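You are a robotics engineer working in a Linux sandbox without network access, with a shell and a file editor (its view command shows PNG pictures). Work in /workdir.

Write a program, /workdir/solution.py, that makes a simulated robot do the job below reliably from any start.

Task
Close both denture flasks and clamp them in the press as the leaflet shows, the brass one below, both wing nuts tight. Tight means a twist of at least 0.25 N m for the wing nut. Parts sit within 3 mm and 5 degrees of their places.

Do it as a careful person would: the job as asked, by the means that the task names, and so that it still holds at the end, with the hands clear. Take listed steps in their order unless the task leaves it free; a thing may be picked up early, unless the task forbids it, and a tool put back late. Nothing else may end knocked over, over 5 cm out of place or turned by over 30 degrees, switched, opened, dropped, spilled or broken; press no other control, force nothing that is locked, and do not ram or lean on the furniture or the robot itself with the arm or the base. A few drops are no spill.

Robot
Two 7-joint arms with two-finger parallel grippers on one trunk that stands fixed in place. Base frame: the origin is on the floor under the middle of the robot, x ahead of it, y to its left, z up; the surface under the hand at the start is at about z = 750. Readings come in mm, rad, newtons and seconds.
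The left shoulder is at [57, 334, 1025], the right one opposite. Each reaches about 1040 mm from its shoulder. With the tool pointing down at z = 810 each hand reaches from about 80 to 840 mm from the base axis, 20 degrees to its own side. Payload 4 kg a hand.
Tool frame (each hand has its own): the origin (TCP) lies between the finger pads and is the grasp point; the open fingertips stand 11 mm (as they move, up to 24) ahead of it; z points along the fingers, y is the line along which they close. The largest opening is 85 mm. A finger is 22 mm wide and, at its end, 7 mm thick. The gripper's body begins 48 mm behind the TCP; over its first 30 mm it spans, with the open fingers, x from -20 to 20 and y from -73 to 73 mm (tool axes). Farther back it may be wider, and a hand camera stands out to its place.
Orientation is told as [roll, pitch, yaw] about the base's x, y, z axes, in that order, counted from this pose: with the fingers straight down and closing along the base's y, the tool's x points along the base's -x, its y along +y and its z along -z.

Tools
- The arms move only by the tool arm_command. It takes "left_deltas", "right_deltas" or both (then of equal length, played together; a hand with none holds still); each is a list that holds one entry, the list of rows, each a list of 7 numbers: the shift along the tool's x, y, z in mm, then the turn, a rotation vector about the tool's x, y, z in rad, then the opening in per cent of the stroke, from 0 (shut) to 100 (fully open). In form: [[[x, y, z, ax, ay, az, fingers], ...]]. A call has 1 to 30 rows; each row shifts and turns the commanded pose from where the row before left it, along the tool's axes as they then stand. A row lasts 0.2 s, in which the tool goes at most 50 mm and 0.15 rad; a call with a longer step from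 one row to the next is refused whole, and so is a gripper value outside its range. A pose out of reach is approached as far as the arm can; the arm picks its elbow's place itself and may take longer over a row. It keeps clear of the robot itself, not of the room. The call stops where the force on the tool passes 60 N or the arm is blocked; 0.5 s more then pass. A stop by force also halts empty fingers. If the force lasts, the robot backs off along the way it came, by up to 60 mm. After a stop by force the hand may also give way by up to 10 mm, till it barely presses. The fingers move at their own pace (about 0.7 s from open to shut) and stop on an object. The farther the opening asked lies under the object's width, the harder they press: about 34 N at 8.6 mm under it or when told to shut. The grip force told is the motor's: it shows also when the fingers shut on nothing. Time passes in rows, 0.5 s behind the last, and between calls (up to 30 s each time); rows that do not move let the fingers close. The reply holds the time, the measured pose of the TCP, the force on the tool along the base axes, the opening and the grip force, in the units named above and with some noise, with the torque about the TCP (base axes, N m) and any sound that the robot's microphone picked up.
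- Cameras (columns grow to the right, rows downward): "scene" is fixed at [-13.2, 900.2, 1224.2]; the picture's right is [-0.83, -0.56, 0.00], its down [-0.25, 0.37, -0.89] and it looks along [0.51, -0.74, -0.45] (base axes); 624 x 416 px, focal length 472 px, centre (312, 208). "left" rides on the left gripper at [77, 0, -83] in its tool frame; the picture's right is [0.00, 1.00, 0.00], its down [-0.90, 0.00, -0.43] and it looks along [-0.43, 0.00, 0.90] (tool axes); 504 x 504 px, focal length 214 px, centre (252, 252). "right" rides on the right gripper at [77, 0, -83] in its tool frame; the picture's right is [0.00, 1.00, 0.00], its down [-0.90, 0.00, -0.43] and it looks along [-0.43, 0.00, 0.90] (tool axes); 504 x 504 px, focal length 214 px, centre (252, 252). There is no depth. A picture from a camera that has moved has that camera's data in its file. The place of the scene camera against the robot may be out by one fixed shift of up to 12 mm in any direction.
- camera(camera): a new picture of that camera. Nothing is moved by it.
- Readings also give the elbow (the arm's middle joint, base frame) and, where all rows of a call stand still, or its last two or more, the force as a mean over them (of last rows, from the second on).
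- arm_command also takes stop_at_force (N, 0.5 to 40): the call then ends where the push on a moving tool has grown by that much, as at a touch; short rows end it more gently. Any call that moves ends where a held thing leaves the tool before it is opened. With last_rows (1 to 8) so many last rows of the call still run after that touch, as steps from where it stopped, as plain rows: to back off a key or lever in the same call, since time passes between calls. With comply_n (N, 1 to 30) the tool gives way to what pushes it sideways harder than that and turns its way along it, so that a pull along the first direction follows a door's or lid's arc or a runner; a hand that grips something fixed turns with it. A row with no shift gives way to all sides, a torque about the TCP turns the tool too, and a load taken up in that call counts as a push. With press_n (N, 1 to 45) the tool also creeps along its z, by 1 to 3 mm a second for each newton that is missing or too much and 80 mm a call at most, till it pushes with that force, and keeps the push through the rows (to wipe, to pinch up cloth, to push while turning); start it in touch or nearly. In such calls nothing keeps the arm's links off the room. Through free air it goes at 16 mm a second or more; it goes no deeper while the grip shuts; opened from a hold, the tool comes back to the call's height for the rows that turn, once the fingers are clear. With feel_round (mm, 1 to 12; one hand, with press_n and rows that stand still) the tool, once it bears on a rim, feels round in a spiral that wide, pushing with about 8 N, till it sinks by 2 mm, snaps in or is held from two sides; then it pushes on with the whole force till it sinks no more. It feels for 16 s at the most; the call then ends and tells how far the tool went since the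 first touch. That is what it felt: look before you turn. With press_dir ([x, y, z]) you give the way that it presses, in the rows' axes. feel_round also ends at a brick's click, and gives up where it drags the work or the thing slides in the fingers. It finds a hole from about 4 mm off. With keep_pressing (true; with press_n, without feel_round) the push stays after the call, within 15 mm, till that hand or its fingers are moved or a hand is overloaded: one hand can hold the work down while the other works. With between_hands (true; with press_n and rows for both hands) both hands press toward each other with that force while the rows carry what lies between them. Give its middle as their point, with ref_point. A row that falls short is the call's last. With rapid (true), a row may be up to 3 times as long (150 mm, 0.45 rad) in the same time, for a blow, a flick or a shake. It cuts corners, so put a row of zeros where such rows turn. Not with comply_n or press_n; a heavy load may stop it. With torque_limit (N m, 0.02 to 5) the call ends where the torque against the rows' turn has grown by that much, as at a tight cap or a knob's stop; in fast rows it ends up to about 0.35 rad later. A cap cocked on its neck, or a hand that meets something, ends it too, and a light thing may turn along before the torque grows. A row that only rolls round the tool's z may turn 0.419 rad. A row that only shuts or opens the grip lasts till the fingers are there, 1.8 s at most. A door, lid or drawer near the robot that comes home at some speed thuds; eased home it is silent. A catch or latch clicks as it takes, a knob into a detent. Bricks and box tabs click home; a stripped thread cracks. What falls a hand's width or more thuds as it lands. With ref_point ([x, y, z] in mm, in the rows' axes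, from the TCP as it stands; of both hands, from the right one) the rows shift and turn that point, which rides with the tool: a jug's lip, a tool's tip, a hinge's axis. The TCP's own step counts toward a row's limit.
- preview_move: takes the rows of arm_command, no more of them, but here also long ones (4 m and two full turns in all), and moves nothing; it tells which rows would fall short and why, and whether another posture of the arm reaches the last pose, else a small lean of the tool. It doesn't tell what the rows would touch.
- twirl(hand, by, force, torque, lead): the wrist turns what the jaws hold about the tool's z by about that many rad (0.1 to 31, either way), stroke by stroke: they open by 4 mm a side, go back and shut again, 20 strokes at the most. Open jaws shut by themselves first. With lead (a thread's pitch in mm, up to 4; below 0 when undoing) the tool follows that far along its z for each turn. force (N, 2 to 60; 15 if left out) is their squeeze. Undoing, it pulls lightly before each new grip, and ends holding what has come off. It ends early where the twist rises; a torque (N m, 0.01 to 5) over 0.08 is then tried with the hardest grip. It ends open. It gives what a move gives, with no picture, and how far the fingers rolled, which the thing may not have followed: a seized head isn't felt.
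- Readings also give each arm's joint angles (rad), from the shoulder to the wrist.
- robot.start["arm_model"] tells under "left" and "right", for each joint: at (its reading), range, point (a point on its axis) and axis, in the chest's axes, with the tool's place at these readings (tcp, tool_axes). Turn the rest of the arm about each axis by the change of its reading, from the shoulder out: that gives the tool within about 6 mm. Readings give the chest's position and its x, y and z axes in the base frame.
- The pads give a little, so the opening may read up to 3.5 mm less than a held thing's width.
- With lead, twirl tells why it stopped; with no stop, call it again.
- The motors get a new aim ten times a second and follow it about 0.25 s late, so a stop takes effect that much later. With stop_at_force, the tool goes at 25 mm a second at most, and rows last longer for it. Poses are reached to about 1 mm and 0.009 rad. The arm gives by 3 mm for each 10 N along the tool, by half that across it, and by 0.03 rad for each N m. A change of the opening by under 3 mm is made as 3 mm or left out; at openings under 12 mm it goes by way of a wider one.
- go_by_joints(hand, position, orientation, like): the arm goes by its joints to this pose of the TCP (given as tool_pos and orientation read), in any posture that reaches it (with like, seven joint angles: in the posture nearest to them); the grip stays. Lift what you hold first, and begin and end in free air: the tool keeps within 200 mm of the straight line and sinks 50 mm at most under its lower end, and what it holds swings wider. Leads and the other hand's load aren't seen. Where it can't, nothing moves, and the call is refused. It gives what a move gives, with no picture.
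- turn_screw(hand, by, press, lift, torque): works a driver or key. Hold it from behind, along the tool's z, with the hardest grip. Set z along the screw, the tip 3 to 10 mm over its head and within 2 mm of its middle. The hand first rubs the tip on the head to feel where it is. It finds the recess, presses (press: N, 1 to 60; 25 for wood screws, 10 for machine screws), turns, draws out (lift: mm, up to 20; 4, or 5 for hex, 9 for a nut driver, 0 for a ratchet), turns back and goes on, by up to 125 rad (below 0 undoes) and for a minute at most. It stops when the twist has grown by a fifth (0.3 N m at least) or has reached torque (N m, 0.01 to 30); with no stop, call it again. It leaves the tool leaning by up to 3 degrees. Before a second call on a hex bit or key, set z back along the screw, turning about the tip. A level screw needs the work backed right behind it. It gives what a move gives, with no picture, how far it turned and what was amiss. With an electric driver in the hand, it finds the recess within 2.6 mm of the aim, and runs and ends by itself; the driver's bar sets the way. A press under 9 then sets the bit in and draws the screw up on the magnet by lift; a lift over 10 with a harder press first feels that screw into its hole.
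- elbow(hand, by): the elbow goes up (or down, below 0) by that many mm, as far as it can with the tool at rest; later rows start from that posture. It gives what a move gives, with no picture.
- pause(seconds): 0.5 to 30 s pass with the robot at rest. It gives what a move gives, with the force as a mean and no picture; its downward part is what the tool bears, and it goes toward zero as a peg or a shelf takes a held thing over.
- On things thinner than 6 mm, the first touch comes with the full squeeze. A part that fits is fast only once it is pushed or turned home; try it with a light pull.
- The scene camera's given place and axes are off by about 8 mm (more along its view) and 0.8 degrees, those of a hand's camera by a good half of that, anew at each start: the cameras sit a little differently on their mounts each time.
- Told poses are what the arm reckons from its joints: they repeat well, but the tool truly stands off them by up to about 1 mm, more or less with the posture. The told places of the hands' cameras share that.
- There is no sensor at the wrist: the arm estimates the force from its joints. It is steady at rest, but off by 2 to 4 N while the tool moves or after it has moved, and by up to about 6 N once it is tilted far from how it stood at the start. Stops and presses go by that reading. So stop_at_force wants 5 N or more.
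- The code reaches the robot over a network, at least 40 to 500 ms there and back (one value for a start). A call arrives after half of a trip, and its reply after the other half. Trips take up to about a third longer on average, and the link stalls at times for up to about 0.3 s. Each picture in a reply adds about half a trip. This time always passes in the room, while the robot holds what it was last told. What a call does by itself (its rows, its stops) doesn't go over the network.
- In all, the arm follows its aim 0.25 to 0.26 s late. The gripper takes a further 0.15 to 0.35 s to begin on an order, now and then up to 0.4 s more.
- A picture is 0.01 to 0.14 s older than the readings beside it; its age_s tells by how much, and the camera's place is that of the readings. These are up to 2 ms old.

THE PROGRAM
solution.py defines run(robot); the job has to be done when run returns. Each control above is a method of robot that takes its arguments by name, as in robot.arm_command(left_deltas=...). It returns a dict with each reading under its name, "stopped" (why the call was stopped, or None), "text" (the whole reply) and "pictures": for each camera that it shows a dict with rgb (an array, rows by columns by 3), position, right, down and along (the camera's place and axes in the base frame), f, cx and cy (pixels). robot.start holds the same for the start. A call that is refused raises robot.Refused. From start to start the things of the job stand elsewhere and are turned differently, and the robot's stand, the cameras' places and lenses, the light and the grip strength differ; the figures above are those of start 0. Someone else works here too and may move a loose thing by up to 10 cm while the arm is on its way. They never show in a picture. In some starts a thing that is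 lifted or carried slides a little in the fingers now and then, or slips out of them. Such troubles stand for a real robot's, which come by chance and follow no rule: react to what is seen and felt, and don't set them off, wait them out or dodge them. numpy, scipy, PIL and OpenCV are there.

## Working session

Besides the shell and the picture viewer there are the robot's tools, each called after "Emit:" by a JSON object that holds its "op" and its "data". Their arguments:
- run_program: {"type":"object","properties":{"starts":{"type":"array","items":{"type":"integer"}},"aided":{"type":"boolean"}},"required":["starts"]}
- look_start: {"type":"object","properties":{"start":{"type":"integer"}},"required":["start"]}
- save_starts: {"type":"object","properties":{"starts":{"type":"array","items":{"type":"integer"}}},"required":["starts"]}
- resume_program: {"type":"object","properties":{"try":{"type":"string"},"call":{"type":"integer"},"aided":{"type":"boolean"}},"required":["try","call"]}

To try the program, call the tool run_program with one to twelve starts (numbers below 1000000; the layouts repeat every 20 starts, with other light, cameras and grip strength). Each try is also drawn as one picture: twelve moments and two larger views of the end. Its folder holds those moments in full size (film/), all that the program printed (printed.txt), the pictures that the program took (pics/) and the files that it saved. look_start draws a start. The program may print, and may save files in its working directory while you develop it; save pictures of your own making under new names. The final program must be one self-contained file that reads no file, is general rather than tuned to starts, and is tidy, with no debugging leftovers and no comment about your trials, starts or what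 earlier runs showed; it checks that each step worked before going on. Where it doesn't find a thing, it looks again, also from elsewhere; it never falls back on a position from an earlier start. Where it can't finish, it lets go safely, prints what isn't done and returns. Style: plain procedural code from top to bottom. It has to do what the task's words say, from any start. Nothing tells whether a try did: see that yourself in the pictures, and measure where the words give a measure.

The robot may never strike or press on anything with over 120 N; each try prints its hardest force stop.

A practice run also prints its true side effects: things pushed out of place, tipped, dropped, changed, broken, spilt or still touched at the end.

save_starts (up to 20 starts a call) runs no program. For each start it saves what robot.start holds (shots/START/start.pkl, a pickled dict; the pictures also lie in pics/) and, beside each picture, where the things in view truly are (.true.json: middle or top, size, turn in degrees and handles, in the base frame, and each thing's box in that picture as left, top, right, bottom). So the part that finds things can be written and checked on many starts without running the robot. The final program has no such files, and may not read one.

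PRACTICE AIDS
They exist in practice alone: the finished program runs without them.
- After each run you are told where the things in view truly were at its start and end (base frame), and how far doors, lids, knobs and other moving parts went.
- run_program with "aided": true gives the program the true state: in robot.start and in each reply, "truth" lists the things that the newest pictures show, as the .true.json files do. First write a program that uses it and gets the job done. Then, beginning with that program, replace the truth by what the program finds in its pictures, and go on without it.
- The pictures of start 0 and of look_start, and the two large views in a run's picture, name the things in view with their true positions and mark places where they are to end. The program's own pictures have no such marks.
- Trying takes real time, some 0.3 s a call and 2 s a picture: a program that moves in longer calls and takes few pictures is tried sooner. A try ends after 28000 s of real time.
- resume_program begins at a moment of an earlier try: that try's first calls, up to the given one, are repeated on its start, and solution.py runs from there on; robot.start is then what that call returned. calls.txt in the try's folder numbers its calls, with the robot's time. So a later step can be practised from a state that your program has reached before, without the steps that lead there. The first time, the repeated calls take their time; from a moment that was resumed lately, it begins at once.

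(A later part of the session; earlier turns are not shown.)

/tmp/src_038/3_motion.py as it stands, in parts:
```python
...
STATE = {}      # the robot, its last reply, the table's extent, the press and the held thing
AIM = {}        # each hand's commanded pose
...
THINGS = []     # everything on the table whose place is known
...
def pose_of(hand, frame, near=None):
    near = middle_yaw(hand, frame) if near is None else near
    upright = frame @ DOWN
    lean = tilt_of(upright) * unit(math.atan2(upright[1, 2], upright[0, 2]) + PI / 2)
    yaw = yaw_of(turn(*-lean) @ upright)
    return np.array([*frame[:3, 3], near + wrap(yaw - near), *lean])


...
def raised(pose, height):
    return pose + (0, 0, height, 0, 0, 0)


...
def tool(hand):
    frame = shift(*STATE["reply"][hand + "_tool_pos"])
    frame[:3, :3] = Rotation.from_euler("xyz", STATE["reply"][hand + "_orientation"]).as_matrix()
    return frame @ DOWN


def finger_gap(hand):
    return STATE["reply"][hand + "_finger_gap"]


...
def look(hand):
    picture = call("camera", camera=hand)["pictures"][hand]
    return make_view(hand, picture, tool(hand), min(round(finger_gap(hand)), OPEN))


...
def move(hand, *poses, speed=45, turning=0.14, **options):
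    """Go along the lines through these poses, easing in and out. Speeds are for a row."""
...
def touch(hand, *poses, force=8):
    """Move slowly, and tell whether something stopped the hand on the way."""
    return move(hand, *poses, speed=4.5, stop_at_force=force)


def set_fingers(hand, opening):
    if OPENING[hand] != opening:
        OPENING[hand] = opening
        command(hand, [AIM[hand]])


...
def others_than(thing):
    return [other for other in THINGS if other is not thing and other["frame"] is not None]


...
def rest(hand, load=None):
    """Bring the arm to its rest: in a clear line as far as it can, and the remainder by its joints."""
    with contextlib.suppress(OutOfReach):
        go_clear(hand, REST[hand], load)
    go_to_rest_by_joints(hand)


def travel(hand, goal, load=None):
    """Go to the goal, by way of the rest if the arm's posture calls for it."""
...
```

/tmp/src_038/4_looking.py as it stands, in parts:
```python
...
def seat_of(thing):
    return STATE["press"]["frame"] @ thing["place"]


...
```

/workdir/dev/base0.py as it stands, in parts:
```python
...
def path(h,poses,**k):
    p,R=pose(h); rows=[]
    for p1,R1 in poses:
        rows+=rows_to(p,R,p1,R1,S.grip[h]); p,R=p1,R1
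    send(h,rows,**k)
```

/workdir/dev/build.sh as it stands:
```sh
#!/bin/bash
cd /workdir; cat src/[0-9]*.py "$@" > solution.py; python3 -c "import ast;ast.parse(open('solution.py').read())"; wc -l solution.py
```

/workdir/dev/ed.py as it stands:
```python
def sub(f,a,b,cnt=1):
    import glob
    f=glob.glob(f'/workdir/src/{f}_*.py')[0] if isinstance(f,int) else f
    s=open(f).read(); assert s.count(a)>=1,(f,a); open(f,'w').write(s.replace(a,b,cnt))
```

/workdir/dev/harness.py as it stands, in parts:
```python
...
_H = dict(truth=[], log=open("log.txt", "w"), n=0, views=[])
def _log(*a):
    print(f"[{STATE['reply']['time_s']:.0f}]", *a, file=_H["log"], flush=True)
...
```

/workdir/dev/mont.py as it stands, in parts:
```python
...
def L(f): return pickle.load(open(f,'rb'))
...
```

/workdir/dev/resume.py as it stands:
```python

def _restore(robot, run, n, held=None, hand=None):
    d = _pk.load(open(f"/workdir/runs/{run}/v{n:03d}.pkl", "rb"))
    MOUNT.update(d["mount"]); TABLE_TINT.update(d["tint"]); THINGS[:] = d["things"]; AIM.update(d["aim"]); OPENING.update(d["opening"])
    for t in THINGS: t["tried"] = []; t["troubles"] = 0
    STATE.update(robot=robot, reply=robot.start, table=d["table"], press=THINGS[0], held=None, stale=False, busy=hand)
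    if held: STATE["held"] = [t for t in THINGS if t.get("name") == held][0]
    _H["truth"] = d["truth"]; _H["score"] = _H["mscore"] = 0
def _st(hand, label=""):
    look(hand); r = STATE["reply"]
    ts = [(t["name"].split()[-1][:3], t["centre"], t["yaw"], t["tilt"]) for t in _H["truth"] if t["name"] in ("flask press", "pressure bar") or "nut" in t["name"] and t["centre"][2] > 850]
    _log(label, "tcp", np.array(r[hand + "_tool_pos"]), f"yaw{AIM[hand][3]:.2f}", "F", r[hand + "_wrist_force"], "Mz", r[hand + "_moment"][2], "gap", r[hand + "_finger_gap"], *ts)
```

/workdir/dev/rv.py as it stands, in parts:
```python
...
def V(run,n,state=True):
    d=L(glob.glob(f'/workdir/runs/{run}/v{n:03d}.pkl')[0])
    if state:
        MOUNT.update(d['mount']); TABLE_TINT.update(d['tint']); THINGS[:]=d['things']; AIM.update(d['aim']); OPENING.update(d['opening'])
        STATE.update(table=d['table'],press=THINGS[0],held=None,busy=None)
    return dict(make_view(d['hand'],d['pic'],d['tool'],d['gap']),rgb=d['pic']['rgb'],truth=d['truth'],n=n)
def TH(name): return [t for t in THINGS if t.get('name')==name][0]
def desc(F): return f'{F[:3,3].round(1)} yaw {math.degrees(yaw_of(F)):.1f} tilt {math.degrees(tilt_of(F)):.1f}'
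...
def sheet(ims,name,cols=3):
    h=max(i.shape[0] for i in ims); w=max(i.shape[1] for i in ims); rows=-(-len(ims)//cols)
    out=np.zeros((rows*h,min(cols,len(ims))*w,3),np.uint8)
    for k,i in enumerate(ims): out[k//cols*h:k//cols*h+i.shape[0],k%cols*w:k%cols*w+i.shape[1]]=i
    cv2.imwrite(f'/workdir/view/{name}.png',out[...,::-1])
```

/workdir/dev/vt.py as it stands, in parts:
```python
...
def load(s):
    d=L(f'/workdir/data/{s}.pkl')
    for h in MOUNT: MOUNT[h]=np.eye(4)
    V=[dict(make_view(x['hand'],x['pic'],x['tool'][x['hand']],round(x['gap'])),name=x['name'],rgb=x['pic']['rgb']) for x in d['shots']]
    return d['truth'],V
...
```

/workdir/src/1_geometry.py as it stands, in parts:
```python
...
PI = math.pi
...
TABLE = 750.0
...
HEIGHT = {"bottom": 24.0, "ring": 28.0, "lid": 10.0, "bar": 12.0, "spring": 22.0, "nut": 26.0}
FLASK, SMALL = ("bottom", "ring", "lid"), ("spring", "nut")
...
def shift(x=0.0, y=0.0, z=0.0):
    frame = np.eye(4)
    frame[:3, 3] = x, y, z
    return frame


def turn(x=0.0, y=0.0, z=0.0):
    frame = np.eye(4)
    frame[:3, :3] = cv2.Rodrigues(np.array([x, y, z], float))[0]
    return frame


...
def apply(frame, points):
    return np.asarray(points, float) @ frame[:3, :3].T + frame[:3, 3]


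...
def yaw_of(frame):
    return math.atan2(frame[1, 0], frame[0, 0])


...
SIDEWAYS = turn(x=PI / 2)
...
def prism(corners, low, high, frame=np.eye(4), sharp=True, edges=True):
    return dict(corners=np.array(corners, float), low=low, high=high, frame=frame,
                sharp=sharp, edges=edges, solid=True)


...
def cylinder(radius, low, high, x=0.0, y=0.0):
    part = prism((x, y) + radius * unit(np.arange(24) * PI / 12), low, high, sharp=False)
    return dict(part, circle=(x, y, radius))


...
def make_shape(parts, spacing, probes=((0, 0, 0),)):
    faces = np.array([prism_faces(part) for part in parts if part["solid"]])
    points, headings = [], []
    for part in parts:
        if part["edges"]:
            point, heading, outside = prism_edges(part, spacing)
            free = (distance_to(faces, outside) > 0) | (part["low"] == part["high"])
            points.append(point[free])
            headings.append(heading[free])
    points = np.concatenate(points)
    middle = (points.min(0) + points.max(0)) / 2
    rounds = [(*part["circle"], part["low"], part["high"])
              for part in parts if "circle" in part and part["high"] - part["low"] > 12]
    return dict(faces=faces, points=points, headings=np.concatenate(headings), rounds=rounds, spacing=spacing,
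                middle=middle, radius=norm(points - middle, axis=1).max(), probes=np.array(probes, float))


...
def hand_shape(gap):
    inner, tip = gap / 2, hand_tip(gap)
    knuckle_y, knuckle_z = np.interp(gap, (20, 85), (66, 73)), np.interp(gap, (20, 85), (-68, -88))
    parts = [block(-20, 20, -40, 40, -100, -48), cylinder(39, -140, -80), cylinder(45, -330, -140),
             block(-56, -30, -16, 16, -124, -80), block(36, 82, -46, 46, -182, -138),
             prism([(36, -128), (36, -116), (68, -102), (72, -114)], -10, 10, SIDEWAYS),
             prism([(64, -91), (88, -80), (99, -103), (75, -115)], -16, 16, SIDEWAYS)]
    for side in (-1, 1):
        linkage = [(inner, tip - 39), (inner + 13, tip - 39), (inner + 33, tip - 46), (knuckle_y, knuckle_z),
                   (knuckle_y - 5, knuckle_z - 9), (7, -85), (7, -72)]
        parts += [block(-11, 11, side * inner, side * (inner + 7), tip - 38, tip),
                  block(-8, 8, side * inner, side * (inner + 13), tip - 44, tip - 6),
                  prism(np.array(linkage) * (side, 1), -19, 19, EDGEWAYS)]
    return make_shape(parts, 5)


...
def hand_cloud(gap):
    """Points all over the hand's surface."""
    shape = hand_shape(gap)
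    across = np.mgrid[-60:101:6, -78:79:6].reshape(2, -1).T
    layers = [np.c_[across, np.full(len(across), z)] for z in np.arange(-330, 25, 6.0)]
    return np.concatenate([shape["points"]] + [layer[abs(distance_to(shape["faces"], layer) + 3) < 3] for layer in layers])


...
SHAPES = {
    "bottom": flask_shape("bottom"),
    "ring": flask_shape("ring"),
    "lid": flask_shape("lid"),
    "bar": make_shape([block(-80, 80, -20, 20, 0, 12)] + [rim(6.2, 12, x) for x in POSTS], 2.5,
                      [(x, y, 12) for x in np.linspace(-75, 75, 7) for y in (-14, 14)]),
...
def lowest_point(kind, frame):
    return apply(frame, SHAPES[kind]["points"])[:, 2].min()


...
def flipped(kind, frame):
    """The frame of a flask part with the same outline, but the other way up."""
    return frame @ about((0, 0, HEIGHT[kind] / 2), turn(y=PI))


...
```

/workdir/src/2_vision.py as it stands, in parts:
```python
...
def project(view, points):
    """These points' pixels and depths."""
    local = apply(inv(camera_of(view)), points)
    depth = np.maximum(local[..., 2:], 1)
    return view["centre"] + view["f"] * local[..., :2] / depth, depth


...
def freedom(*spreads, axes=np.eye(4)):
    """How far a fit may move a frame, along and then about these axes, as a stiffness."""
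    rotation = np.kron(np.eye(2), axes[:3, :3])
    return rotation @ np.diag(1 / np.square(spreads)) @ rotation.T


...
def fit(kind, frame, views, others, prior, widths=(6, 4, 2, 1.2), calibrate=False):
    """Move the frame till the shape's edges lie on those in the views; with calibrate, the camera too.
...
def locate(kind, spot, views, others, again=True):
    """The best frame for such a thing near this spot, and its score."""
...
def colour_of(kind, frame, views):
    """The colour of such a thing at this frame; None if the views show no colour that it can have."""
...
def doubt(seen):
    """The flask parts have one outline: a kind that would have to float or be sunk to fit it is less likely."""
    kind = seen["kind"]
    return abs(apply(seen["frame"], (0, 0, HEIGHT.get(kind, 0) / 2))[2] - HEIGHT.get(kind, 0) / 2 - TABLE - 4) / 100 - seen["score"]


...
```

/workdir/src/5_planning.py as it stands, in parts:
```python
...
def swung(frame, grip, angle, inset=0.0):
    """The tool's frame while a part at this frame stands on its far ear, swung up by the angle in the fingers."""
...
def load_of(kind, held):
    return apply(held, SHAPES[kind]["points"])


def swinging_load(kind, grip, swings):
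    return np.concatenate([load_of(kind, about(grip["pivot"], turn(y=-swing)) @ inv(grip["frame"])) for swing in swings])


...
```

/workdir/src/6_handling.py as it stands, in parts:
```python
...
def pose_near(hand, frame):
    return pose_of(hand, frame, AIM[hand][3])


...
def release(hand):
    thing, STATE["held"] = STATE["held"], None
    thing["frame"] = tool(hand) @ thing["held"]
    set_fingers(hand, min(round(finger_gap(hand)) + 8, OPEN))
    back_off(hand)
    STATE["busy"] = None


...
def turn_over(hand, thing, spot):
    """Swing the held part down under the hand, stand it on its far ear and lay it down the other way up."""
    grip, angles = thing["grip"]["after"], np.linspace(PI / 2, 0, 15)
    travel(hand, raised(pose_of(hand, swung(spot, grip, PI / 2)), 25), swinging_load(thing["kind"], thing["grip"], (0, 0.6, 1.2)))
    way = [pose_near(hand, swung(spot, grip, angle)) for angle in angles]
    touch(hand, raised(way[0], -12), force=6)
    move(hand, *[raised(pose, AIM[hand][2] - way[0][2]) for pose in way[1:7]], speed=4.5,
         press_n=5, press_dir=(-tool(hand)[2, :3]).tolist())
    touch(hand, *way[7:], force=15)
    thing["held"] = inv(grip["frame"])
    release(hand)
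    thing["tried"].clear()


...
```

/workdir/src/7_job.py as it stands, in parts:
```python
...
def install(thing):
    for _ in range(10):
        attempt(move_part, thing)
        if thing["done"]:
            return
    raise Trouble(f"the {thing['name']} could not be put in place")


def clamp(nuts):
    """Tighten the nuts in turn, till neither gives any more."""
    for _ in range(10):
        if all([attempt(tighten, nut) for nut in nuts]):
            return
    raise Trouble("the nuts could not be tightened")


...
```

```bash
cd /workdir; cat > /tmp/e.py <<'E'
def run(robot):
    tp = np.array(robot.start["left_tool_pos"] + robot.start["right_tool_pos"])
    best = None
    for r, n in _CASES:
        d = _pk.load(open(f"/workdir/runs/{r}/v{n:03d}.pkl", "rb"))
        e = abs(d["time"] - robot.start["time_s"]) + norm(np.r_[d["aim"]["left"][:3], d["aim"]["right"][:3]] - tp)
        if best is None or e < best[0]: best = e, r, n
    _restore(robot, *best[1:])
    parts = [t for t in THINGS if "place" in t]
    try:
        for t in parts[:_UPTO]:
            if not t["done"]: install(t)
        if _UPTO > 10: clamp(parts[:-3:-1])
    except (Trouble, NotFound) as e: print(e)
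    rest("left"); rest("right")
E
cat > /tmp/c.py <<'E'
_CASES = [("040_start43", 33), ("040_start54", 52)]; _UPTO = 6
E
dev/build.sh dev/harness.py dev/resume.py /tmp/c.py /tmp/e.py; cat > dev/callno.sh <<'E'
#!/bin/bash
grep -n camera /workdir/runs/$1/calls.txt | sed -n "$2p" | cut -c1-120
E
chmod +x dev/callno.sh; dev/callno.sh 040_start43 33; dev/callno.sh 040_start54 52; head -3 runs/040_start43/calls.txt | cut -c1-150
```

```text
1803 solution.py
114:114 320.5 s camera
192:192 559.9 s camera
1 7.8 s go_by_joints
2 16.7 s go_by_joints
3 19.7 s arm_command
```

Emit:
{"op": "resume_program", "data": {"try": "040_start43", "call": 114, "aided": true}}

```text
start 43: the program ran to its end; ended at 794 s after 167 calls; force stops 0; side effects: none; picture: runs/041_start43/film.png
truly, at the start (base frame, mm): flask press middle [444.0, 113.0, 843.0], turned -91.0 degrees; brass flask bottom middle [277.0, 523.0, 778.0], turned 38.0 degrees; brass flask ring middle [589.0, 470.0, 772.0], turned -22.0 degrees; brass flask lid middle [499.0, 320.0, 766.0], turned -90.0 degrees; alloy flask bottom middle [297.0, -65.0, 778.0], turned 15.0 degrees; alloy flask ring middle [472.0, -113.0, 775.0], turned 105.0 degrees; alloy flask lid middle [539.0, -292.0, 765.0], turned -60.0 degrees; pressure bar middle [399.0, -291.0, 763.0], turned 93.0 degrees; press spring middle [332.0, 215.0, 761.0], turned -87.0 degrees; press spring middle [320.0, 53.0, 761.0], turned 10.0 degrees; wing nut middle [332.0, 162.0, 763.0], turned 101.0 degrees; wing nut middle [423.0, 583.0, 763.0], turned -84.0 degrees; left flask board middle [405.0, 390.0, 760.0], turned -90.0 degrees; right flask board middle [399.0, -145.0, 758.0], turned -91.0 degrees; flask press leaflet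 middle [729.0, 131.0, 883.0], turned -92.0 degrees
truly, at the end (base frame, mm): flask press middle [444.0, 113.0, 843.0], turned -91.0 degrees; brass flask bottom middle [443.0, 113.0, 786.0], turned -91.0 degrees; brass flask ring middle [410.0, 439.0, 820.0], turned 89.0 degrees; brass flask lid middle [499.0, 320.0, 766.0], turned -90.0 degrees; alloy flask bottom middle [297.0, -65.0, 778.0], turned 15.0 degrees; alloy flask ring middle [472.0, -113.0, 775.0], turned 105.0 degrees; alloy flask lid middle [641.0, -154.0, 758.0], turned -1.0 degrees; pressure bar middle [399.0, -291.0, 763.0], turned 93.0 degrees; press spring middle [332.0, 215.0, 761.0], turned -87.0 degrees; press spring middle [320.0, 53.0, 761.0], turned 10.0 degrees; wing nut middle [332.0, 162.0, 763.0], turned 101.0 degrees; wing nut middle [423.0, 594.0, 763.0], turned -93.0 degrees; left flask board middle [405.0, 390.0, 760.0], turned -90.0 degrees; right flask board middle [399.0, -145.0, 758.0], turned -91.0 degrees
the brass ring was not found
```

Emit:
{"op": "resume_program", "data": {"try": "040_start54", "call": 192, "aided": true}}

```text
start 54: the program ran to its end; ended at 1060 s after 152 calls; force stops 0; side effects: none; picture: runs/042_start54/film.png
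truly, at the start (base frame, mm): flask press middle [583.0, 55.0, 843.0], turned -90.0 degrees; brass flask bottom middle [424.0, 103.0, 770.0], turned -9.0 degrees; brass flask ring middle [682.0, 408.0, 774.0], turned 81.0 degrees; brass flask lid middle [580.0, 241.0, 766.0], turned -32.0 degrees; alloy flask bottom middle [347.0, -121.0, 778.0], turned 5.0 degrees; alloy flask ring middle [485.0, -116.0, 775.0], turned -91.0 degrees; alloy flask lid middle [615.0, -301.0, 766.0], turned -103.0 degrees; pressure bar middle [372.0, -286.0, 768.0], turned -97.0 degrees; press spring middle [638.0, 534.0, 761.0], turned 97.0 degrees; press spring middle [370.0, 503.0, 760.0], turned -176.0 degrees; wing nut middle [409.0, 412.0, 771.0], turned 112.0 degrees; wing nut middle [344.0, -4.0, 763.0], turned 151.0 degrees; left flask board middle [505.0, 340.0, 760.0], turned -90.0 degrees; right flask board middle [508.0, -194.0, 758.0], turned -92.0 degrees
truly, at the end (base frame, mm): flask press middle [583.0, 55.0, 843.0], turned -90.0 degrees; brass flask bottom middle [583.0, 55.0, 786.0], turned -90.0 degrees; brass flask ring middle [584.0, 55.0, 807.0], turned 90.0 degrees; brass flask lid middle [575.0, 310.0, 766.0], turned -44.0 degrees; alloy flask bottom middle [302.0, -115.0, 770.0], turned -5.0 degrees; alloy flask ring middle [512.0, -151.0, 775.0], turned -89.0 degrees; alloy flask lid middle [575.0, -215.0, 779.0], turned -136.0 degrees; pressure bar middle [372.0, -286.0, 768.0], turned -97.0 degrees; press spring middle [638.0, 534.0, 761.0], turned 97.0 degrees; press spring middle [370.0, 503.0, 760.0], turned -176.0 degrees; wing nut middle [409.0, 412.0, 771.0], turned 112.0 degrees; wing nut middle [344.0, -4.0, 763.0], turned 151.0 degrees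; left flask board middle [505.0, 340.0, 760.0], turned -90.0 degrees; right flask board middle [508.0, -194.0, 758.0], turned -92.0 degrees
the brass lid was not found
```

```bash
cd /workdir; cut -c1-220 runs/041_start43/log.txt | head -70; echo; cut -c1-220 runs/042_start54/log.txt | head -60
```

```text
[326] inspect == brass bottom v2 ok s0.74 m0.75 err[-0.5 -0.7 -1.3] y180 t180/179 
[326] choose none 
[326] choose left cost0.0 w18 pick[356.3 440.8 805.    3.1  -0.    0. ] put[431.3 495.5 789.9   1.5  -0.   -0. ] 
[333] settle v3 s0.76 err[-0.3 -0.7 -1.4] y180 t179/179 
[344] see_held v4 s0.72/0.71 gap18.0 fz-4.8 slid[ 0.5  0.4 -0.3] rot[ 0.1 -0.8 -0.2] err[-0.5 -0.6 -1. ] y-180 t178/179 z169.0 
[349] see_held v5 s0.72/0.72 gap18.0 fz-3.0 slid[ 0.9 -0.1 -1.7] rot[ 0.1  2.9 -0.3] err[-0.4 -1.2  0.8] y180 t177/179 z183.8 
[354]    stop {'stop_at_force': 9} stopped in row 7 (left hand): the force on the tool changed by as much as was asked; the commanded pose now li
[362] MOVED brass flask bottom [[431.0, 440.0, 913.0], [487.0, 438.0, 900.0], [412.0, 440.0, 778.0]] -> [430.0, 440.0, 778.0] -2.0 179
[366] inspect == brass bottom v7 ok s0.72 m0.72 err[-0.6  0.1 -1. ] y1 t180/179 
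[366] choose none 
[366] choose left cost-12.0 w18 pick[431.2 509.7 799.2   1.5  -0.8   0. ] put[428.3 370.3 756.1   1.5   2.3  -0.1] 
[377] settle v8 s0.69 err[-0.3 -0.1 -0.2] y0 t178/179 
[387] see_held v9 s0.17/0.66 gap18.0 fz-4.5 slid[-39.   -0.2  24.3] rot[  0.4 -49.2  -0.1] err[-0.2 -0.9 -1. ] y0 t129/129 z124.6 
[395]    stop {'stop_at_force': 6} stopped in row 11 (left hand): the force on the tool changed by as much as was asked; the commanded pose now l
[414] MOVED wing nut [[332.0, 162.0, 763.0], [423.0, 583.0, 763.0]] -> [423.0, 594.0, 763.0] -93.0 0
[418] inspect == brass bottom v11 ok s0.84 m0.78 err[-0.6 -0.1 -0. ] y-0 t0/0 
[418] choose left cost0.0 w60 pick[427.  440.7 801.9   4.   -0.    0. ] put[446.3 115.5 809.9   2.4  -0.    0. ] 
[424] settle v12 s0.83 err[-0.6 -0.1 -0. ] y-0 t0/0 
[431] see_held v13 s0.70/0.70 gap60.4 fz-5.5 slid[-0.2 -0.1  1. ] rot[-0.3 -0.5 -0.2] err[-0.6 -0.7 -0.8] y0 t1/0 z32.2 
[438] see_held v14 s0.70/0.70 gap60.4 fz-3.6 slid[1.1 0.1 0.2] rot[0.6 0.1 0.3] err[ 0.  -0.5 -0.4] y0 t1/0 z44.6 
[438] refit_press s0.72 err[-0.7 -0.8 -0. ] y-0 t0/0 
[442]    stop {'stop_at_force': 9} stopped in row 10 (left hand): the force on the tool changed by as much as was asked; the commanded pose now l
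[442] see_held v15 s0.65/0.70 gap60.4 fz0.4 slid[ 0.9 -0.3  0.5] rot[ 0.4 -0.4 -0. ] err[ 0.3 -0.8  0.1] y0 t0/0 z16.1 
[442] sits_on True [-0.1 -0.   0.1] y0.3 t0.4 
[442] sits_on True [-0.1 -0.   0.1] y0.3 t0.4 
[446] settle v16 s0.74 err[ 0.2 -0.8  0. ] y0 t1/0 
[446] sits_on True [-0.2 -0.3  0. ] y0.4 t0.8 
[456] inspect == brass ring v18 ok s0.77 m0.57 err[ 0.1 -0.4  0.7] y0 t180/180 
[456] choose none 
[456] choose left cost-9.0 w18 pick[671.9 491.3 787.1   1.5  -0.6   0. ] put[496.7 438.6 755.5   3.1   0.1   2.5] 
[467] settle v19 s0.75 err[ 0.1 -0.5  0.8] y0 t180/180 
[477] see_held v20 s0.74/0.74 gap18.0 fz-3.8 slid[ 0.5 -0.3  0. ] rot[ 0.3  0.3 -0.2] err[-0.5 -0.6  0.3] y-0 t179/180 z157.3 
[489]    stop {'stop_at_force': 6} stopped in row 9 (left hand): the force on the tool changed by as much as was asked; the commanded pose now li
[495]    stop {'stop_at_force': 15} stopped in row 5 (left hand): the force on the tool changed by as much as was asked; the commanded pose now li
[505] MOVED brass flask ring [[669.0, 348.0, 890.0], [670.0, 425.0, 767.0]] -> [410.0, 439.0, 820.0] 89.0 90
[505] out_of_posture left [-0.508, 0.098, -0.241, 1.894, 0.03, 1.162, -0.307] 
[513] inspect == brass ring v22 FAIL s0.08 m0.14 err[-12.5   1.4  95.7] y-0 t46/90 cpu10
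[531] see_in_press False m0.49 
[531] inspect == brass ring v24 FAIL s0.03 m0.26 err[  33.5 -326.9  -13. ] y-0 t0/90 cpu7
[543] see_in_press False m0.50 
[543] inspect == brass ring v26 FAIL s0.12 m0.26 err[  33.3 -326.8  -13. ] y-0 t0/90 cpu6
[554] see_in_press False m0.24 
[554] inspect == brass ring v28 FAIL s0.03 m0.24 err[  33.3 -326.8  -13. ] y-0 t0/90 cpu6
[595] take_stock brass ring ?; brass lid err[ 0.  -0.3  0.3] y0 t0/0; alloy bottom err[-0.7 -0.5 -0.6] y0 t1/0; alloy ring err[-0.3 -1.1 -0.1] y-0 t0/0; alloy lid err[-0.7 -0.3  6.4] y-0 t1/180; bar err[-0.2 -0.4  0.7] y
[595] look_again err[-0.4 -0.8 -0. ] y-0 t0/0 cpu26
[632] see_in_press False m0.22 
[632] inspect == brass ring v37 FAIL s0.03 m0.25 err[  33.6 -326.8  -13. ] y-0 t0/90 cpu6
[672] take_stock brass ring ?; brass lid err[-0.  -0.3 -0.4] y0 t1/0; alloy bottom err[-0.5 -0.4 -0. ] y-0 t1/0; alloy ring err[-0.8 -1.1  0.9] y-0 t1/0; alloy lid err[-1.8 -0.2  7.9] y-0 t0/180; bar err[-0.4 -0.1  1.4] 
[672] look_again err[-0.7 -0.6  0. ] y-0 t0/0 cpu21
[704] see_in_press False m0.23 
[704] inspect == brass ring v46 FAIL s0.03 m0.25 err[  33.3 -326.6  -13. ] y-0 t0/90 cpu6
[744] take_stock brass ring ?; brass lid err[ 0.1 -0.2  0.3] y0 t1/0; alloy bottom err[-0.5 -0.3 -0.1] y-0 t1/0; alloy ring err[-0.2 -1.   0.1] y0 t0/0; alloy lid err[-0.4  0.   0.4] y-0 t178/180; bar err[-0.4 -0.3  0.1]
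[744] look_again err[-0.5 -0.9  0. ] y-0 t0/0 cpu27
[782] see_in_press False m0.37 
[782] inspect == brass ring v55 FAIL s0.03 m0.24 err[  33.5 -326.9  -13. ] y-0 t0/90 cpu6

[566] inspect == brass ring v2 ok s0.80 m0.52 err[-0.3  0.   0.1] y0 t171/171 
[566] choose none 
[566] choose left cost0.0 w18 pick[479.7 385.4 798.4   3.2   0.2   0. ] put[430.3 165.5 783.9   1.6  -0.   -0. ] 
[576] settle v3 s0.79 err[-0.3  0.2  0.3] y0 t171/171 
[588] see_held v4 s0.76/0.77 gap18.1 fz-5.3 slid[ 0.2 -0.9  0.4] rot[-0.  -0.2  0. ] err[-0.5  0.1 -0.1] y-0 t171/171 z161.7 
[594] see_held v5 s0.75/0.75 gap18.1 fz-3.5 slid[-0.4 -0.  -0.1] rot[-0.1 -0.2  0.1] err[-1.1 -0.1  1.1] y-0 t180/180 z180.1 
[601]    stop {'stop_at_force': 9} stopped in row 9 (left hand): the force on the tool changed by as much as was asked; the commanded pose now li
[608] MOVED brass flask ring [[430.0, 110.0, 912.0], [614.0, 379.0, 895.0], [535.0, 391.0, 775.0]] -> [432.0, 110.0, 767.0] 0.0 180
[612] inspect == brass ring v7 ok s0.75 m0.55 err[-1.4 -0.1  0.6] y-0 t180/180 cpu4
[612] choose none 
[612] choose right cost-12.0 w18 pick[430.4  40.1 784.3  -1.6   0.8  -0. ] put[380.9 159.5 750.1  -0.8  -1.7  -1.6] 
[628] settle v8 s0.73 err[-1.2 -0.1  0.7] y-0 t180/180 
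[640] see_held v9 s0.12/0.73 gap18.1 fz-4.1 slid[-43.4  -0.4  23.4] rot[ -0.2 -55.3  -0.1] err[-0.2  1.2 -0.5] y-0 t125/125 z109.3 
[650]    stop {'stop_at_force': 6} stopped in row 9 (right hand): the force on the tool changed by as much as was asked; the commanded pose now l
[680] inspect == brass ring v11 ok s0.76 m0.62 err[-0.7  0.5  0. ] y-0 t0/0 
[680] choose left cost1.1 w24 pick[463.5  76.  785.1   0.8   0.    0. ] put[631.8  54.5 825.1   1.6  -0.    0. ] 
[687] settle v12 s0.75 err[-0.8  0.6  0. ] y-0 t0/0 
[694] see_held v13 s0.79/0.79 gap23.9 fz-5.3 slid[-0.2  1.  -0.3] rot[ 0.  -0.4  0.3] err[-1.2  0.7  0.1] y0 t1/0 z25.1 
[700] see_held v14 s0.72/0.71 gap23.9 fz-3.5 slid[-0.3  0.2 -0.1] rot[-0.2 -0.   0.2] err[-1.8  0.4 -0.9] y-0 t0/0 z67.1 
[700] refit_press s0.72 err[-0.5 -0.3 -0. ] y-0 t0/0 
[704] see_held v15 s0.64/0.63 gap23.9 fz2.8 slid[-0.6  0.2  0. ] rot[0.4 0.1 0.4] err[-1.1 -0.2 -0.2] y-0 t0/0 z39.8 
[704] sits_on True [ 0.1 -0.5 -0.2] y-0.3 t0.3 
[704] sits_on True [ 0.1 -0.5 -0.2] y-0.3 t0.3 
[709] settle v16 s0.72 err[-0.9 -0.4 -0.3] y-1 t0/0 
[709] sits_on True [-0.1 -1.2 -0.3] y-0.3 t0.2 
[721] inspect == brass lid v18 FAIL s0.81 m0.80 err[-5.4 -1.4 -8. ] y44 t0/171 cpu6
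[735] see_in_press False m0.76 
[735] inspect == brass lid v20 FAIL s0.02 m0.17 err[   6.8 -255.5   60. ] y-46 t0/171 cpu7
[748] see_in_press False m0.68 
[748] inspect == brass lid v22 FAIL s0.02 m0.16 err[   7.5 -255.3   60. ] y-46 t0/171 cpu7
[795] take_stock brass lid err[-0.2 -1.1  6.3] y-1 t9/171; alloy bottom err[-1.  -0.3 -0.4] y0 t1/0; alloy ring err[-0.7  0.3  0.7] y-0 t170/171; alloy lid ?; bar err[-0.1 -0.1  0.4] y1 t9/11; first spring err[-0.6 -0.9 
[795] look_again err[-0.9 -0.6 -0. ] y0 t0/0 cpu34
[838] inspect == brass lid v31 FAIL s0.82 m0.81 err[-0.2 -1.1  6.3] y-1 t9/171 cpu7
[852] see_in_press False m0.73 
[852] inspect == brass lid v33 FAIL s0.03 m0.21 err[   7.1 -255.6   60. ] y-46 t0/171 cpu10
[900] take_stock brass lid err[-0.4 -1.2  6.9] y-1 t9/171; alloy bottom err[-1.1 -0.4  0.2] y1 t6/0; alloy ring err[-1.  -0.9  6.8] y-0 t9/171; alloy lid err[-0.4 -1.3  5.6] y-0 t14/165; bar err[-0.   0.1  1.1] y0 t7/11;
[900] look_again err[-0.4 -0.4 -0. ] y0 t0/0 cpu28
[937] inspect == brass lid v42 FAIL s0.82 m0.81 err[-0.4 -1.2  6.9] y-1 t9/171 cpu7
[952] see_in_press False m0.65 
[952] inspect == brass lid v44 FAIL s0.02 m0.22 err[   7.6 -255.4   60. ] y-46 t0/171 cpu10
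[1000] take_stock brass lid ?; alloy bottom err[-1.  -0.2 -0.5] y1 t1/0; alloy ring err[-0.9  0.1  0.3] y-0 t171/171; alloy lid ?; bar err[ 1.8 -0.7  0.5] y1 t10/11; first spring err[-0.4 -1.1 -0. ] t1/0; second spring e
[1000] look_again err[-0.8 -0.8  0. ] y0 t0/0 cpu34
[1043] see_in_press False m0.71 
[1043] inspect == brass lid v53 FAIL s0.02 m0.18 err[   7.2 -255.8   60. ] y-46 t0/171 cpu11
```

```bash
cd /workdir; cat > /tmp/a.py <<'E'
exec(open('/workdir/dev/rv.py').read())
ims=[]
for n in (17,18,30,31):
    v=V('042_start54',n); t=TH('brass lid')
    tr=[q for q in v['truth'] if q['name']=='brass flask lid'][0]; print(tr)
    px=project(v,np.array(tr['centre']))[0].astype(int); im=v['rgb']; x,y=np.clip(px,110,394)
    ims.append(cv2.resize(im[y-110:y+110,x-110:x+110],None,fx=2.2,fy=2.2,interpolation=cv2.INTER_CUBIC))
for n in (21,22):
    v=V('041_start43',n)
    tr=[q for q in v['truth'] if q['name']=='brass flask ring'][0]; print(tr)
    px=project(v,np.array(tr['centre']))[0].astype(int); im=v['rgb']; x,y=np.clip(px,110,394)
    ims.append(cv2.resize(im[y-110:y+110,x-110:x+110],None,fx=2.2,fy=2.2,interpolation=cv2.INTER_CUBIC))
sheet(ims,'a')
vs=[V('042_start54',n) for n in (30,31)]; t=TH('brass lid'); o=others_than(t)
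for k in FLASK:
    F,s=locate(k,np.array([575,310.]),vs,o); print(k,desc(F),s,colour_of(k,F,vs),doubt(dict(kind=k,frame=F,score=s)))
    G=F if F[2,2]>0 else flipped(k,F)
    top, prior = G @ shift(z=HEIGHT[k]), freedom(0.3, 0.3, 0.3, 0.001, 0.001, 0.005)
    print([fit(m, top, vs, o, prior, (1.2,))[1] for m in ("holes", "pins")])
E
python3 /tmp/a.py
```

```text
{'name': 'brass flask lid', 'centre': [575.0, 310.0, 766.0], 'size': [88.0, 124.0, 16.0], 'yaw': -44.0, 'tilt': 171, 'foot_top_z': [751.0, 781.0]}
{'name': 'brass flask lid', 'centre': [575.0, 310.0, 766.0], 'size': [88.0, 124.0, 16.0], 'yaw': -44.0, 'tilt': 171, 'foot_top_z': [751.0, 781.0]}
{'name': 'brass flask lid', 'centre': [575.0, 310.0, 766.0], 'size': [88.0, 124.0, 16.0], 'yaw': -44.0, 'tilt': 171, 'foot_top_z': [751.0, 781.0]}
{'name': 'brass flask lid', 'centre': [575.0, 310.0, 766.0], 'size': [88.0, 124.0, 16.0], 'yaw': -44.0, 'tilt': 171, 'foot_top_z': [751.0, 781.0]}
{'name': 'brass flask ring', 'centre': [410.0, 439.0, 820.0], 'size': [88.0, 124.0, 34.0], 'yaw': 89.0, 'tilt': 90, 'foot_top_z': [758.0, 882.0]}
{'name': 'brass flask ring', 'centre': [410.0, 439.0, 820.0], 'size': [88.0, 124.0, 34.0], 'yaw': 89.0, 'tilt': 90, 'foot_top_z': [758.0, 882.0]}
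bottom [574.8 308.9 773.8] yaw -44.2 tilt 170.6 0.829002358374981 brass -0.7885694654219408
[np.float64(0.7308895135266403), np.float64(0.28462101890648983)]
ring [574.5 309.1 772.3] yaw -44.2 tilt 170.9 0.48562236152961874 brass -0.3904313363688493
[np.float64(0.7792207591307712), np.float64(0.355957319057097)]
lid [574.8 308.9 773.8] yaw -44.2 tilt 170.6 0.8208491680341173 brass -0.721692127272777
[np.float64(0.7301472836225871), np.float64(0.23105285033165324)]
```

View /workdir/view/a.png

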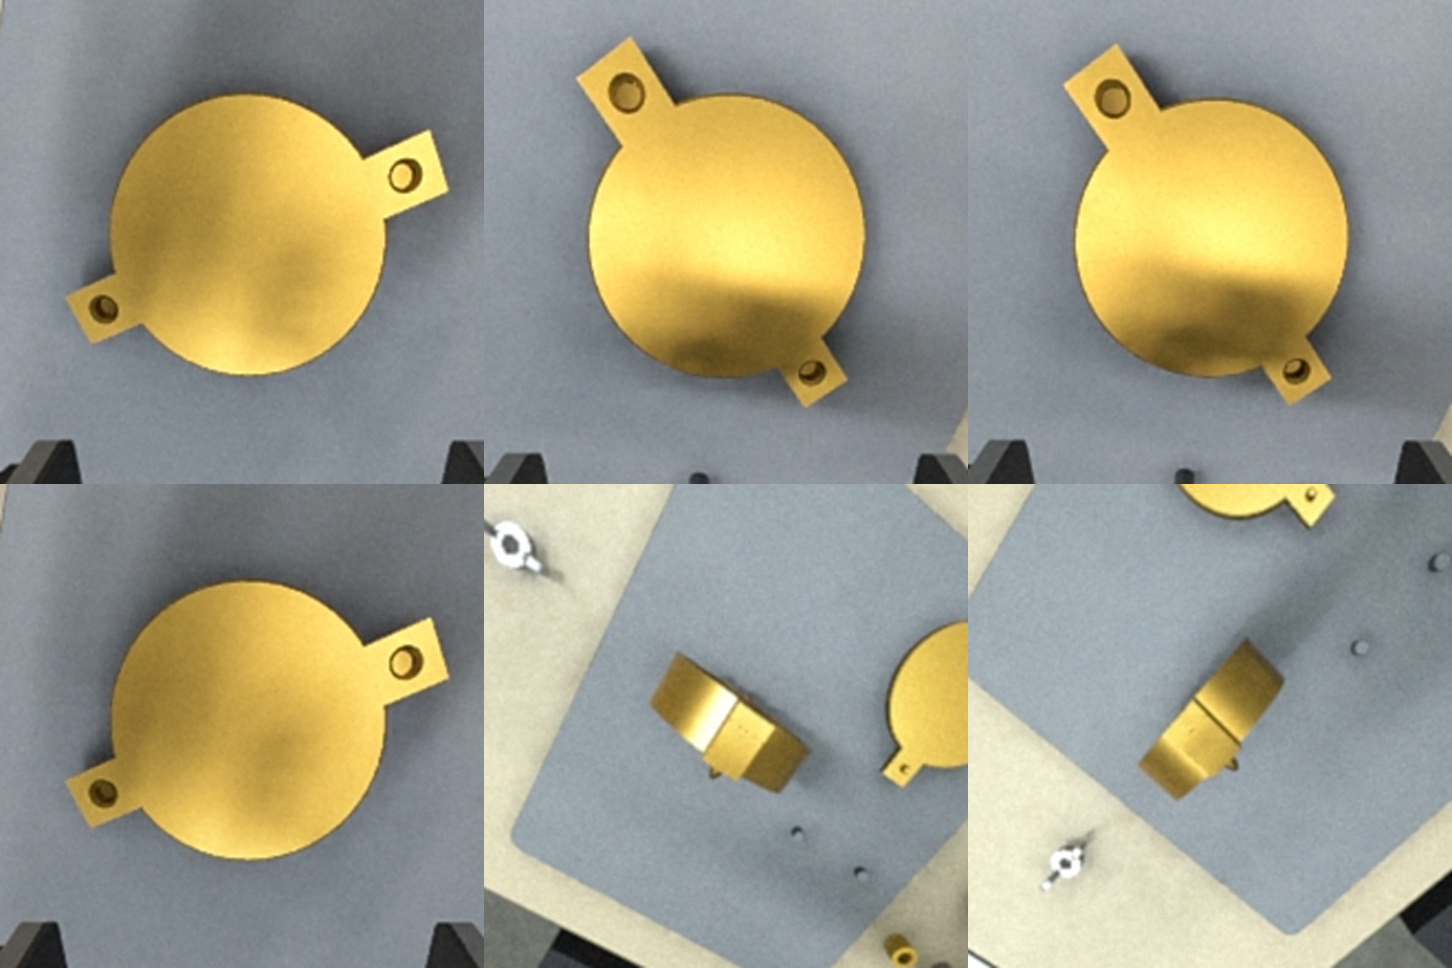

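```bash
cd /workdir; awk '$1>476 && $1<500 || $1>386 && $1<410 {print $1,$14,$15,$16,"F",$17,$18,$19}' runs/041_start43/joints.txt; sed -n 1,3p runs/041_start43/calls.txt | cut -c1-200; ls runs/041_start43 | head -30 | tr '\n' ' '
```

```text
387.3 428.9 432.0 923.3 F -0.4 -0.4 -4.5
392.4 431.8 499.1 914.4 F -0.8 -2.3 -2.8
395.1 432.1 499.6 887.1 F 0.4 -3.4 -0.7
399.9 429.6 424.0 864.8 F -0.5 -2.1 -0.1
405.3 429.5 385.2 792.4 F -0.4 -0.1 2.1
407.3 429.4 385.2 793.3 F 0.7 -0.9 0.2
409.3 429.1 385.0 834.7 F 0.0 -0.2 0.7
477.3 670.0 414.7 909.3 F -0.4 0.3 -3.8
482.4 530.5 441.5 937.3 F 0.6 -1.0 -2.8
486.6 368.0 440.1 913.8 F -0.2 -3.9 -3.1
489.0 367.5 441.2 889.4 F -0.8 -2.8 -2.4
493.8 444.5 439.2 888.9 F -4.0 -2.3 2.8
495.4 448.1 439.2 887.4 F 1.2 -2.7 -2.2
496.6 448.1 439.2 887.8 F 0.2 -3.1 0.6
498.5 480.1 438.7 919.0 F -0.8 -1.5 -0.3
1 7.8 s go_by_joints
2 16.7 s go_by_joints
3 19.7 s arm_command
calls.txt film film.png joints.txt log.txt pics printed.txt solution.py v001.pkl v002.pkl v003.pkl v004.pkl v005.pkl v006.pkl v007.pkl v008.pkl v009.pkl v010.pkl v011.pkl v012.pkl v013.pkl v014.pkl v015.pkl v016.pkl v017.pkl v018.pkl v019.pkl v020.pkl v021.pkl v022.pkl 
```

```bash
cd /workdir; dev/callno.sh 041_start43 53; grep -c . runs/041_start43/calls.txt; grep -n "47[5-9]\.\|48[0-9]\." runs/041_start43/calls.txt | head; cat > /tmp/p.py <<'E'
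exec(open('/workdir/dev/ed.py').read())
sub(1,'''    return dict(faces=faces, points=points, headings=np.concatenate(headings), rounds=rounds, spacing=spacing,
                middle=middle, radius=norm(points - middle, axis=1).max(), probes=np.array(probes, float))''',
'''    tips = [(*corner, part["high"]) for part in parts if not part["edges"] for corner in part["corners"]]
    return dict(faces=faces, points=points, headings=np.concatenate(headings), rounds=rounds, spacing=spacing,
                hull=np.array([*points, *tips]), middle=middle, radius=norm(points - middle, axis=1).max(),
                probes=np.array(probes, float))''')
sub(1,'''apply(frame, SHAPES[kind]["points"])[:, 2].min()''','''apply(frame, SHAPES[kind]["hull"])[:, 2].min()''')
sub(2,'''    kind = seen["kind"]
    return abs(apply(seen["frame"], (0, 0, HEIGHT.get(kind, 0) / 2))[2] - HEIGHT.get(kind, 0) / 2 - TABLE - 4) / 100 - seen["score"]
''','''    return abs(lowest_point(seen["kind"], seen["frame"]) - TABLE - 4) / 100 - seen["score"]
''')
sub(5,'return apply(held, SHAPES[kind]["points"])','return apply(held, SHAPES[kind]["hull"])')
E
python3 /tmp/p.py; grep -n "lowest_point" src/*.py | cut -c1-170
```

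```text
184:184 477.4 s camera
281
182:182 475.5 s arm_command
183:183 477.3 s arm_command
184:184 477.4 s camera
185:185 482.4 s arm_command
186:186 486.6 s arm_command
187:187 489.0 s arm_command
src/1_geometry.py:247:def lowest_point(kind, frame):
src/2_vision.py:311:    return [shift(*-middle_of(kind, frame)[:2], -lowest_point(kind, frame)) @ frame for frame in frames]
src/2_vision.py:361:    return abs(lowest_point(seen["kind"], seen["frame"]) - TABLE - 4) / 100 - seen["score"]
src/4_looking.py:121:    lowest = lowest_point(kind, frame)
src/4_looking.py:168:            return views if settle(thing, views) > SURE[kind] and lowest_point(kind, thing["frame"]) > TABLE - 4 else None
src/5_planning.py:57:    point = np.r_[apply(frame, (0, 0, 9))[:2], lowest_point(kind, frame) + 2]
src/5_planning.py:120:    return [(shift(*spot) @ turn(z=yaw_of(seat) + yaw) @ shift(z=-lowest_point(kind, posture)) @ posture,
src/6_handling.py:190:        touch(hand, raised(AIM[hand], TABLE - 3 - lowest_point(thing["kind"], tool(hand) @ thing["held"])))
```

```bash
cd /workdir; cat > /tmp/f.py <<'E'
def turn_over(hand, thing, spot):
    def st(l):
        look(hand); r = STATE["reply"]; t = [t for t in _H["truth"] if t["name"].split()[::2] == thing["name"].split()][0]
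        _log(l, r[hand + "_tool_pos"], r[hand + "_wrist_force"], r[hand + "_moment"], "grip", r[hand + "_gripper_force"], finger_gap(hand), t["centre"], t["tilt"])
    grip, angles = thing["grip"]["after"], np.linspace(PI / 2, 0, 15)
    travel(hand, raised(pose_of(hand, swung(spot, grip, PI / 2)), 25), swinging_load(thing["kind"], thing["grip"], (0, 0.6, 1.2)))
    st("over")
    way = [pose_near(hand, swung(spot, grip, angle)) for angle in angles]
    touch(hand, raised(way[0], -12), force=6)
    st("down")
    if _MODE == 1: set_fingers(hand, 17); st("eased")
    dz = AIM[hand][2] - way[0][2]
    for part in (way[1:4], way[4:7]):
        move(hand, *[raised(pose, dz) for pose in part], speed=4.5, press_n=_N, press_dir=(-tool(hand)[2, :3]).tolist())
        st("pressed")
    touch(hand, *way[7:], force=15)
    st("laid")
    thing["held"] = inv(grip["frame"])
    release(hand)
    st("released")
def run(robot):
    _restore(robot, "041_start43", 20, "brass ring", "left")
    t = TH = STATE["held"]; STATE["opening"] = 34
    turn_over("left", t, shift(430, 440, 758) @ turn(z=yaw_of(seat_of(t))))
E
echo "_MODE, _N = 0, 12" > /tmp/c.py; dev/build.sh dev/harness.py dev/resume.py /tmp/c.py /tmp/f.py
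```

```text
1813 solution.py
```

Emit:
{"op": "resume_program", "data": {"try": "041_start43", "call": 184, "aided": true}}

```text
start 43: the program ran to its end; ended at 504 s after 14 calls; force stops 0; side effects: none; picture: runs/043_start43/film.png
truly, at the start (base frame, mm): flask press middle [444.0, 113.0, 843.0], turned -91.0 degrees; brass flask bottom middle [277.0, 523.0, 778.0], turned 38.0 degrees; brass flask ring middle [589.0, 470.0, 772.0], turned -22.0 degrees; brass flask lid middle [499.0, 320.0, 766.0], turned -90.0 degrees; alloy flask bottom middle [297.0, -65.0, 778.0], turned 15.0 degrees; alloy flask ring middle [472.0, -113.0, 775.0], turned 105.0 degrees; alloy flask lid middle [539.0, -292.0, 765.0], turned -60.0 degrees; pressure bar middle [399.0, -291.0, 763.0], turned 93.0 degrees; press spring middle [332.0, 215.0, 761.0], turned -87.0 degrees; press spring middle [320.0, 53.0, 761.0], turned 10.0 degrees; wing nut middle [332.0, 162.0, 763.0], turned 101.0 degrees; wing nut middle [423.0, 583.0, 763.0], turned -84.0 degrees; left flask board middle [405.0, 390.0, 760.0], turned -90.0 degrees; right flask board middle [399.0, -145.0, 758.0], turned -91.0 degrees; flask press leaflet middle [729.0, 131.0, 883.0], turned -92.0 degrees
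truly, at the end (base frame, mm): flask press middle [444.0, 113.0, 843.0], turned -91.0 degrees; brass flask bottom middle [443.0, 113.0, 786.0], turned -91.0 degrees; brass flask ring middle [430.0, 440.0, 775.0], turned 89.0 degrees; brass flask lid middle [499.0, 320.0, 766.0], turned -90.0 degrees; alloy flask bottom middle [297.0, -65.0, 778.0], turned 15.0 degrees; alloy flask ring middle [472.0, -113.0, 775.0], turned 105.0 degrees; alloy flask lid middle [641.0, -154.0, 758.0], turned -1.0 degrees; pressure bar middle [399.0, -291.0, 763.0], turned 93.0 degrees; press spring middle [332.0, 215.0, 761.0], turned -87.0 degrees; press spring middle [320.0, 53.0, 761.0], turned 10.0 degrees; wing nut middle [332.0, 162.0, 763.0], turned 101.0 degrees; wing nut middle [423.0, 594.0, 763.0], turned -93.0 degrees; left flask board middle [405.0, 390.0, 760.0], turned -90.0 degrees; right flask board middle [399.0, -145.0, 758.0], turned -91.0 degrees; flask press leaflet middle [755.0, 128.0, 883.0], turned -99.0 degrees
```

```bash
cd /workdir; cut -c1-200 runs/043*/log.txt
```

```text
[486] over [368.1, 441.1, 914.0] [-2.1, -2.8, -2.8] [0.42, -0.1, -0.24] grip 20.1 18.0 [360.0, 441.0, 845.0] 100
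[489]    stop {'stop_at_force': 6} stopped in row 9 (left hand): the force on the tool changed by as much as was asked; the commanded pose now li
[489] MOVED brass flask ring [[360.0, 441.0, 845.0]] -> [360.0, 441.0, 821.0] 89.0 100
[489] down [367.8, 440.8, 889.5] [-2.0, -3.1, -1.9] [0.24, -0.17, -0.18] grip 20.4 18.0 [360.0, 441.0, 821.0] 100
[492] MOVED brass flask ring [[360.0, 441.0, 821.0], [360.0, 441.0, 845.0]] -> [382.0, 441.0, 822.0] 89.0 80
[492] pressed [407.9, 440.5, 887.7] [-3.4, -2.1, 8.8] [0.13, 0.03, -0.15] grip 20.5 18.0 [382.0, 441.0, 822.0] 80
[495] MOVED brass flask ring [[382.0, 441.0, 822.0], [360.0, 441.0, 821.0], [360.0, 441.0, 845.0]] -> [405.0, 440.0, 820.0] 89.0 59
[495] pressed [446.0, 439.7, 876.7] [1.2, -1.7, 6.7] [0.15, 0.15, -0.16] grip 20.5 18.0 [405.0, 440.0, 820.0] 59
[501]    stop {'stop_at_force': 15} stopped in row 24 (left hand): the force on the tool changed by as much as was asked; the commanded pose now l
[501] MOVED brass flask ring [[405.0, 440.0, 820.0], [382.0, 441.0, 822.0], [360.0, 441.0, 821.0], [360.0, 441.0, 845.0]] -> [429.0, 441.0, 775.0] 89.0 0
[501] laid [483.3, 439.6, 797.1] [-0.3, -1.5, -2.4] [0.2, 0.02, 0.02] grip 20.3 18.0 [429.0, 441.0, 775.0] 0
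[504] released [484.2, 439.1, 842.0] [-1.9, -1.0, -0.7] [0.09, -0.24, -0.1] grip 0.2 25.6 [430.0, 440.0, 775.0] 0
```

```bash
cd /workdir; python3 - <<'E'
exec(open('/workdir/dev/ed.py').read())
sub(6,'press_n=5, press_dir','press_n=12, press_dir')
import glob,sys
sys.path.insert(0,'dev')
from mont import L
for run in ('040_start43','041_start43'):
    last=None
    for f in sorted(glob.glob(f'runs/{run}/v*.pkl')):
        d=L(f); t=[q for q in d['truth'] if 'leaflet' in q['name']]
        if t and t[0]['centre']!=last: last=t[0]['centre']; print(f,d['time'],last,t[0]['yaw'],d['hand'],d['aim'][d['hand']].round(1))
E
```

```text
runs/040_start43/v002.pkl 22.1 [729.0, 131.0, 883.0] -92.0 left [ 470.   329.9 1010.1    1.6    0.     0. ]
runs/040_start43/v022.pkl 218.9 [755.0, 128.0, 883.0] -99.0 left [464.5 310.7 843.    3.4   0.   -0. ]
runs/041_start43/v009.pkl 387.3 [755.0, 128.0, 883.0] -99.0 left [ 4.285e+02  4.316e+02  9.228e+02  1.500e+00 -8.000e-01  0.000e+00]
```

```bash
cd /workdir; python3 - <<'E'
exec(open('/workdir/dev/ed.py').read())
sub(1,'''             prism([(64, -91), (88, -80), (99, -103), (75, -115)], -16, 16, SIDEWAYS)]''',
'''             prism([(64, -91), (88, -80), (99, -103), (75, -115)], -16, 16, SIDEWAYS), cylinder(62, -370, -255)]''')
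sub(1,'np.arange(-330, 25, 6.0)','np.arange(-366, 25, 6.0)')
E
python3 dev/plan.py 025; dev/build.sh dev/harness.py
```

```text
start20 second nut RELAY+l g-7.0 0.3 1.6 4s
start21 alloy lid RELAY+r g1.9 2.0 0.6 2s; second spring r g-0.8 1.4 3.9 1s
start22 alloy lid r g-0.2 0.0 6.4 1s
start23 
start24 bar r g1.0 2.7 0.0 1s
start25 brass ring l g1.1 0.2 3.8 1s; brass lid l g-0.2 0.0 3.8 1s; alloy bottom RELAY+r g0.0 0.0 0.0 2s; alloy ring r g5.0 0.0 2.8 1s; alloy lid r g-0.2 0.0 8.5 1s; bar r g3.1 1.9 0.6 1s; second spring l g0.8 0.0 3.8 2s
start26 alloy lid r g-0.2 0.0 6.9 1s; bar RELAY+r g6.4 1.3 0.6 3s
start27 alloy lid r g-0.2 0.0 7.1 1s
start28 alloy lid r g0.1 0.2 6.4 1s; second nut RELAY+l g2.7 0.6 0.6 2s
start29 
1776 solution.py
```

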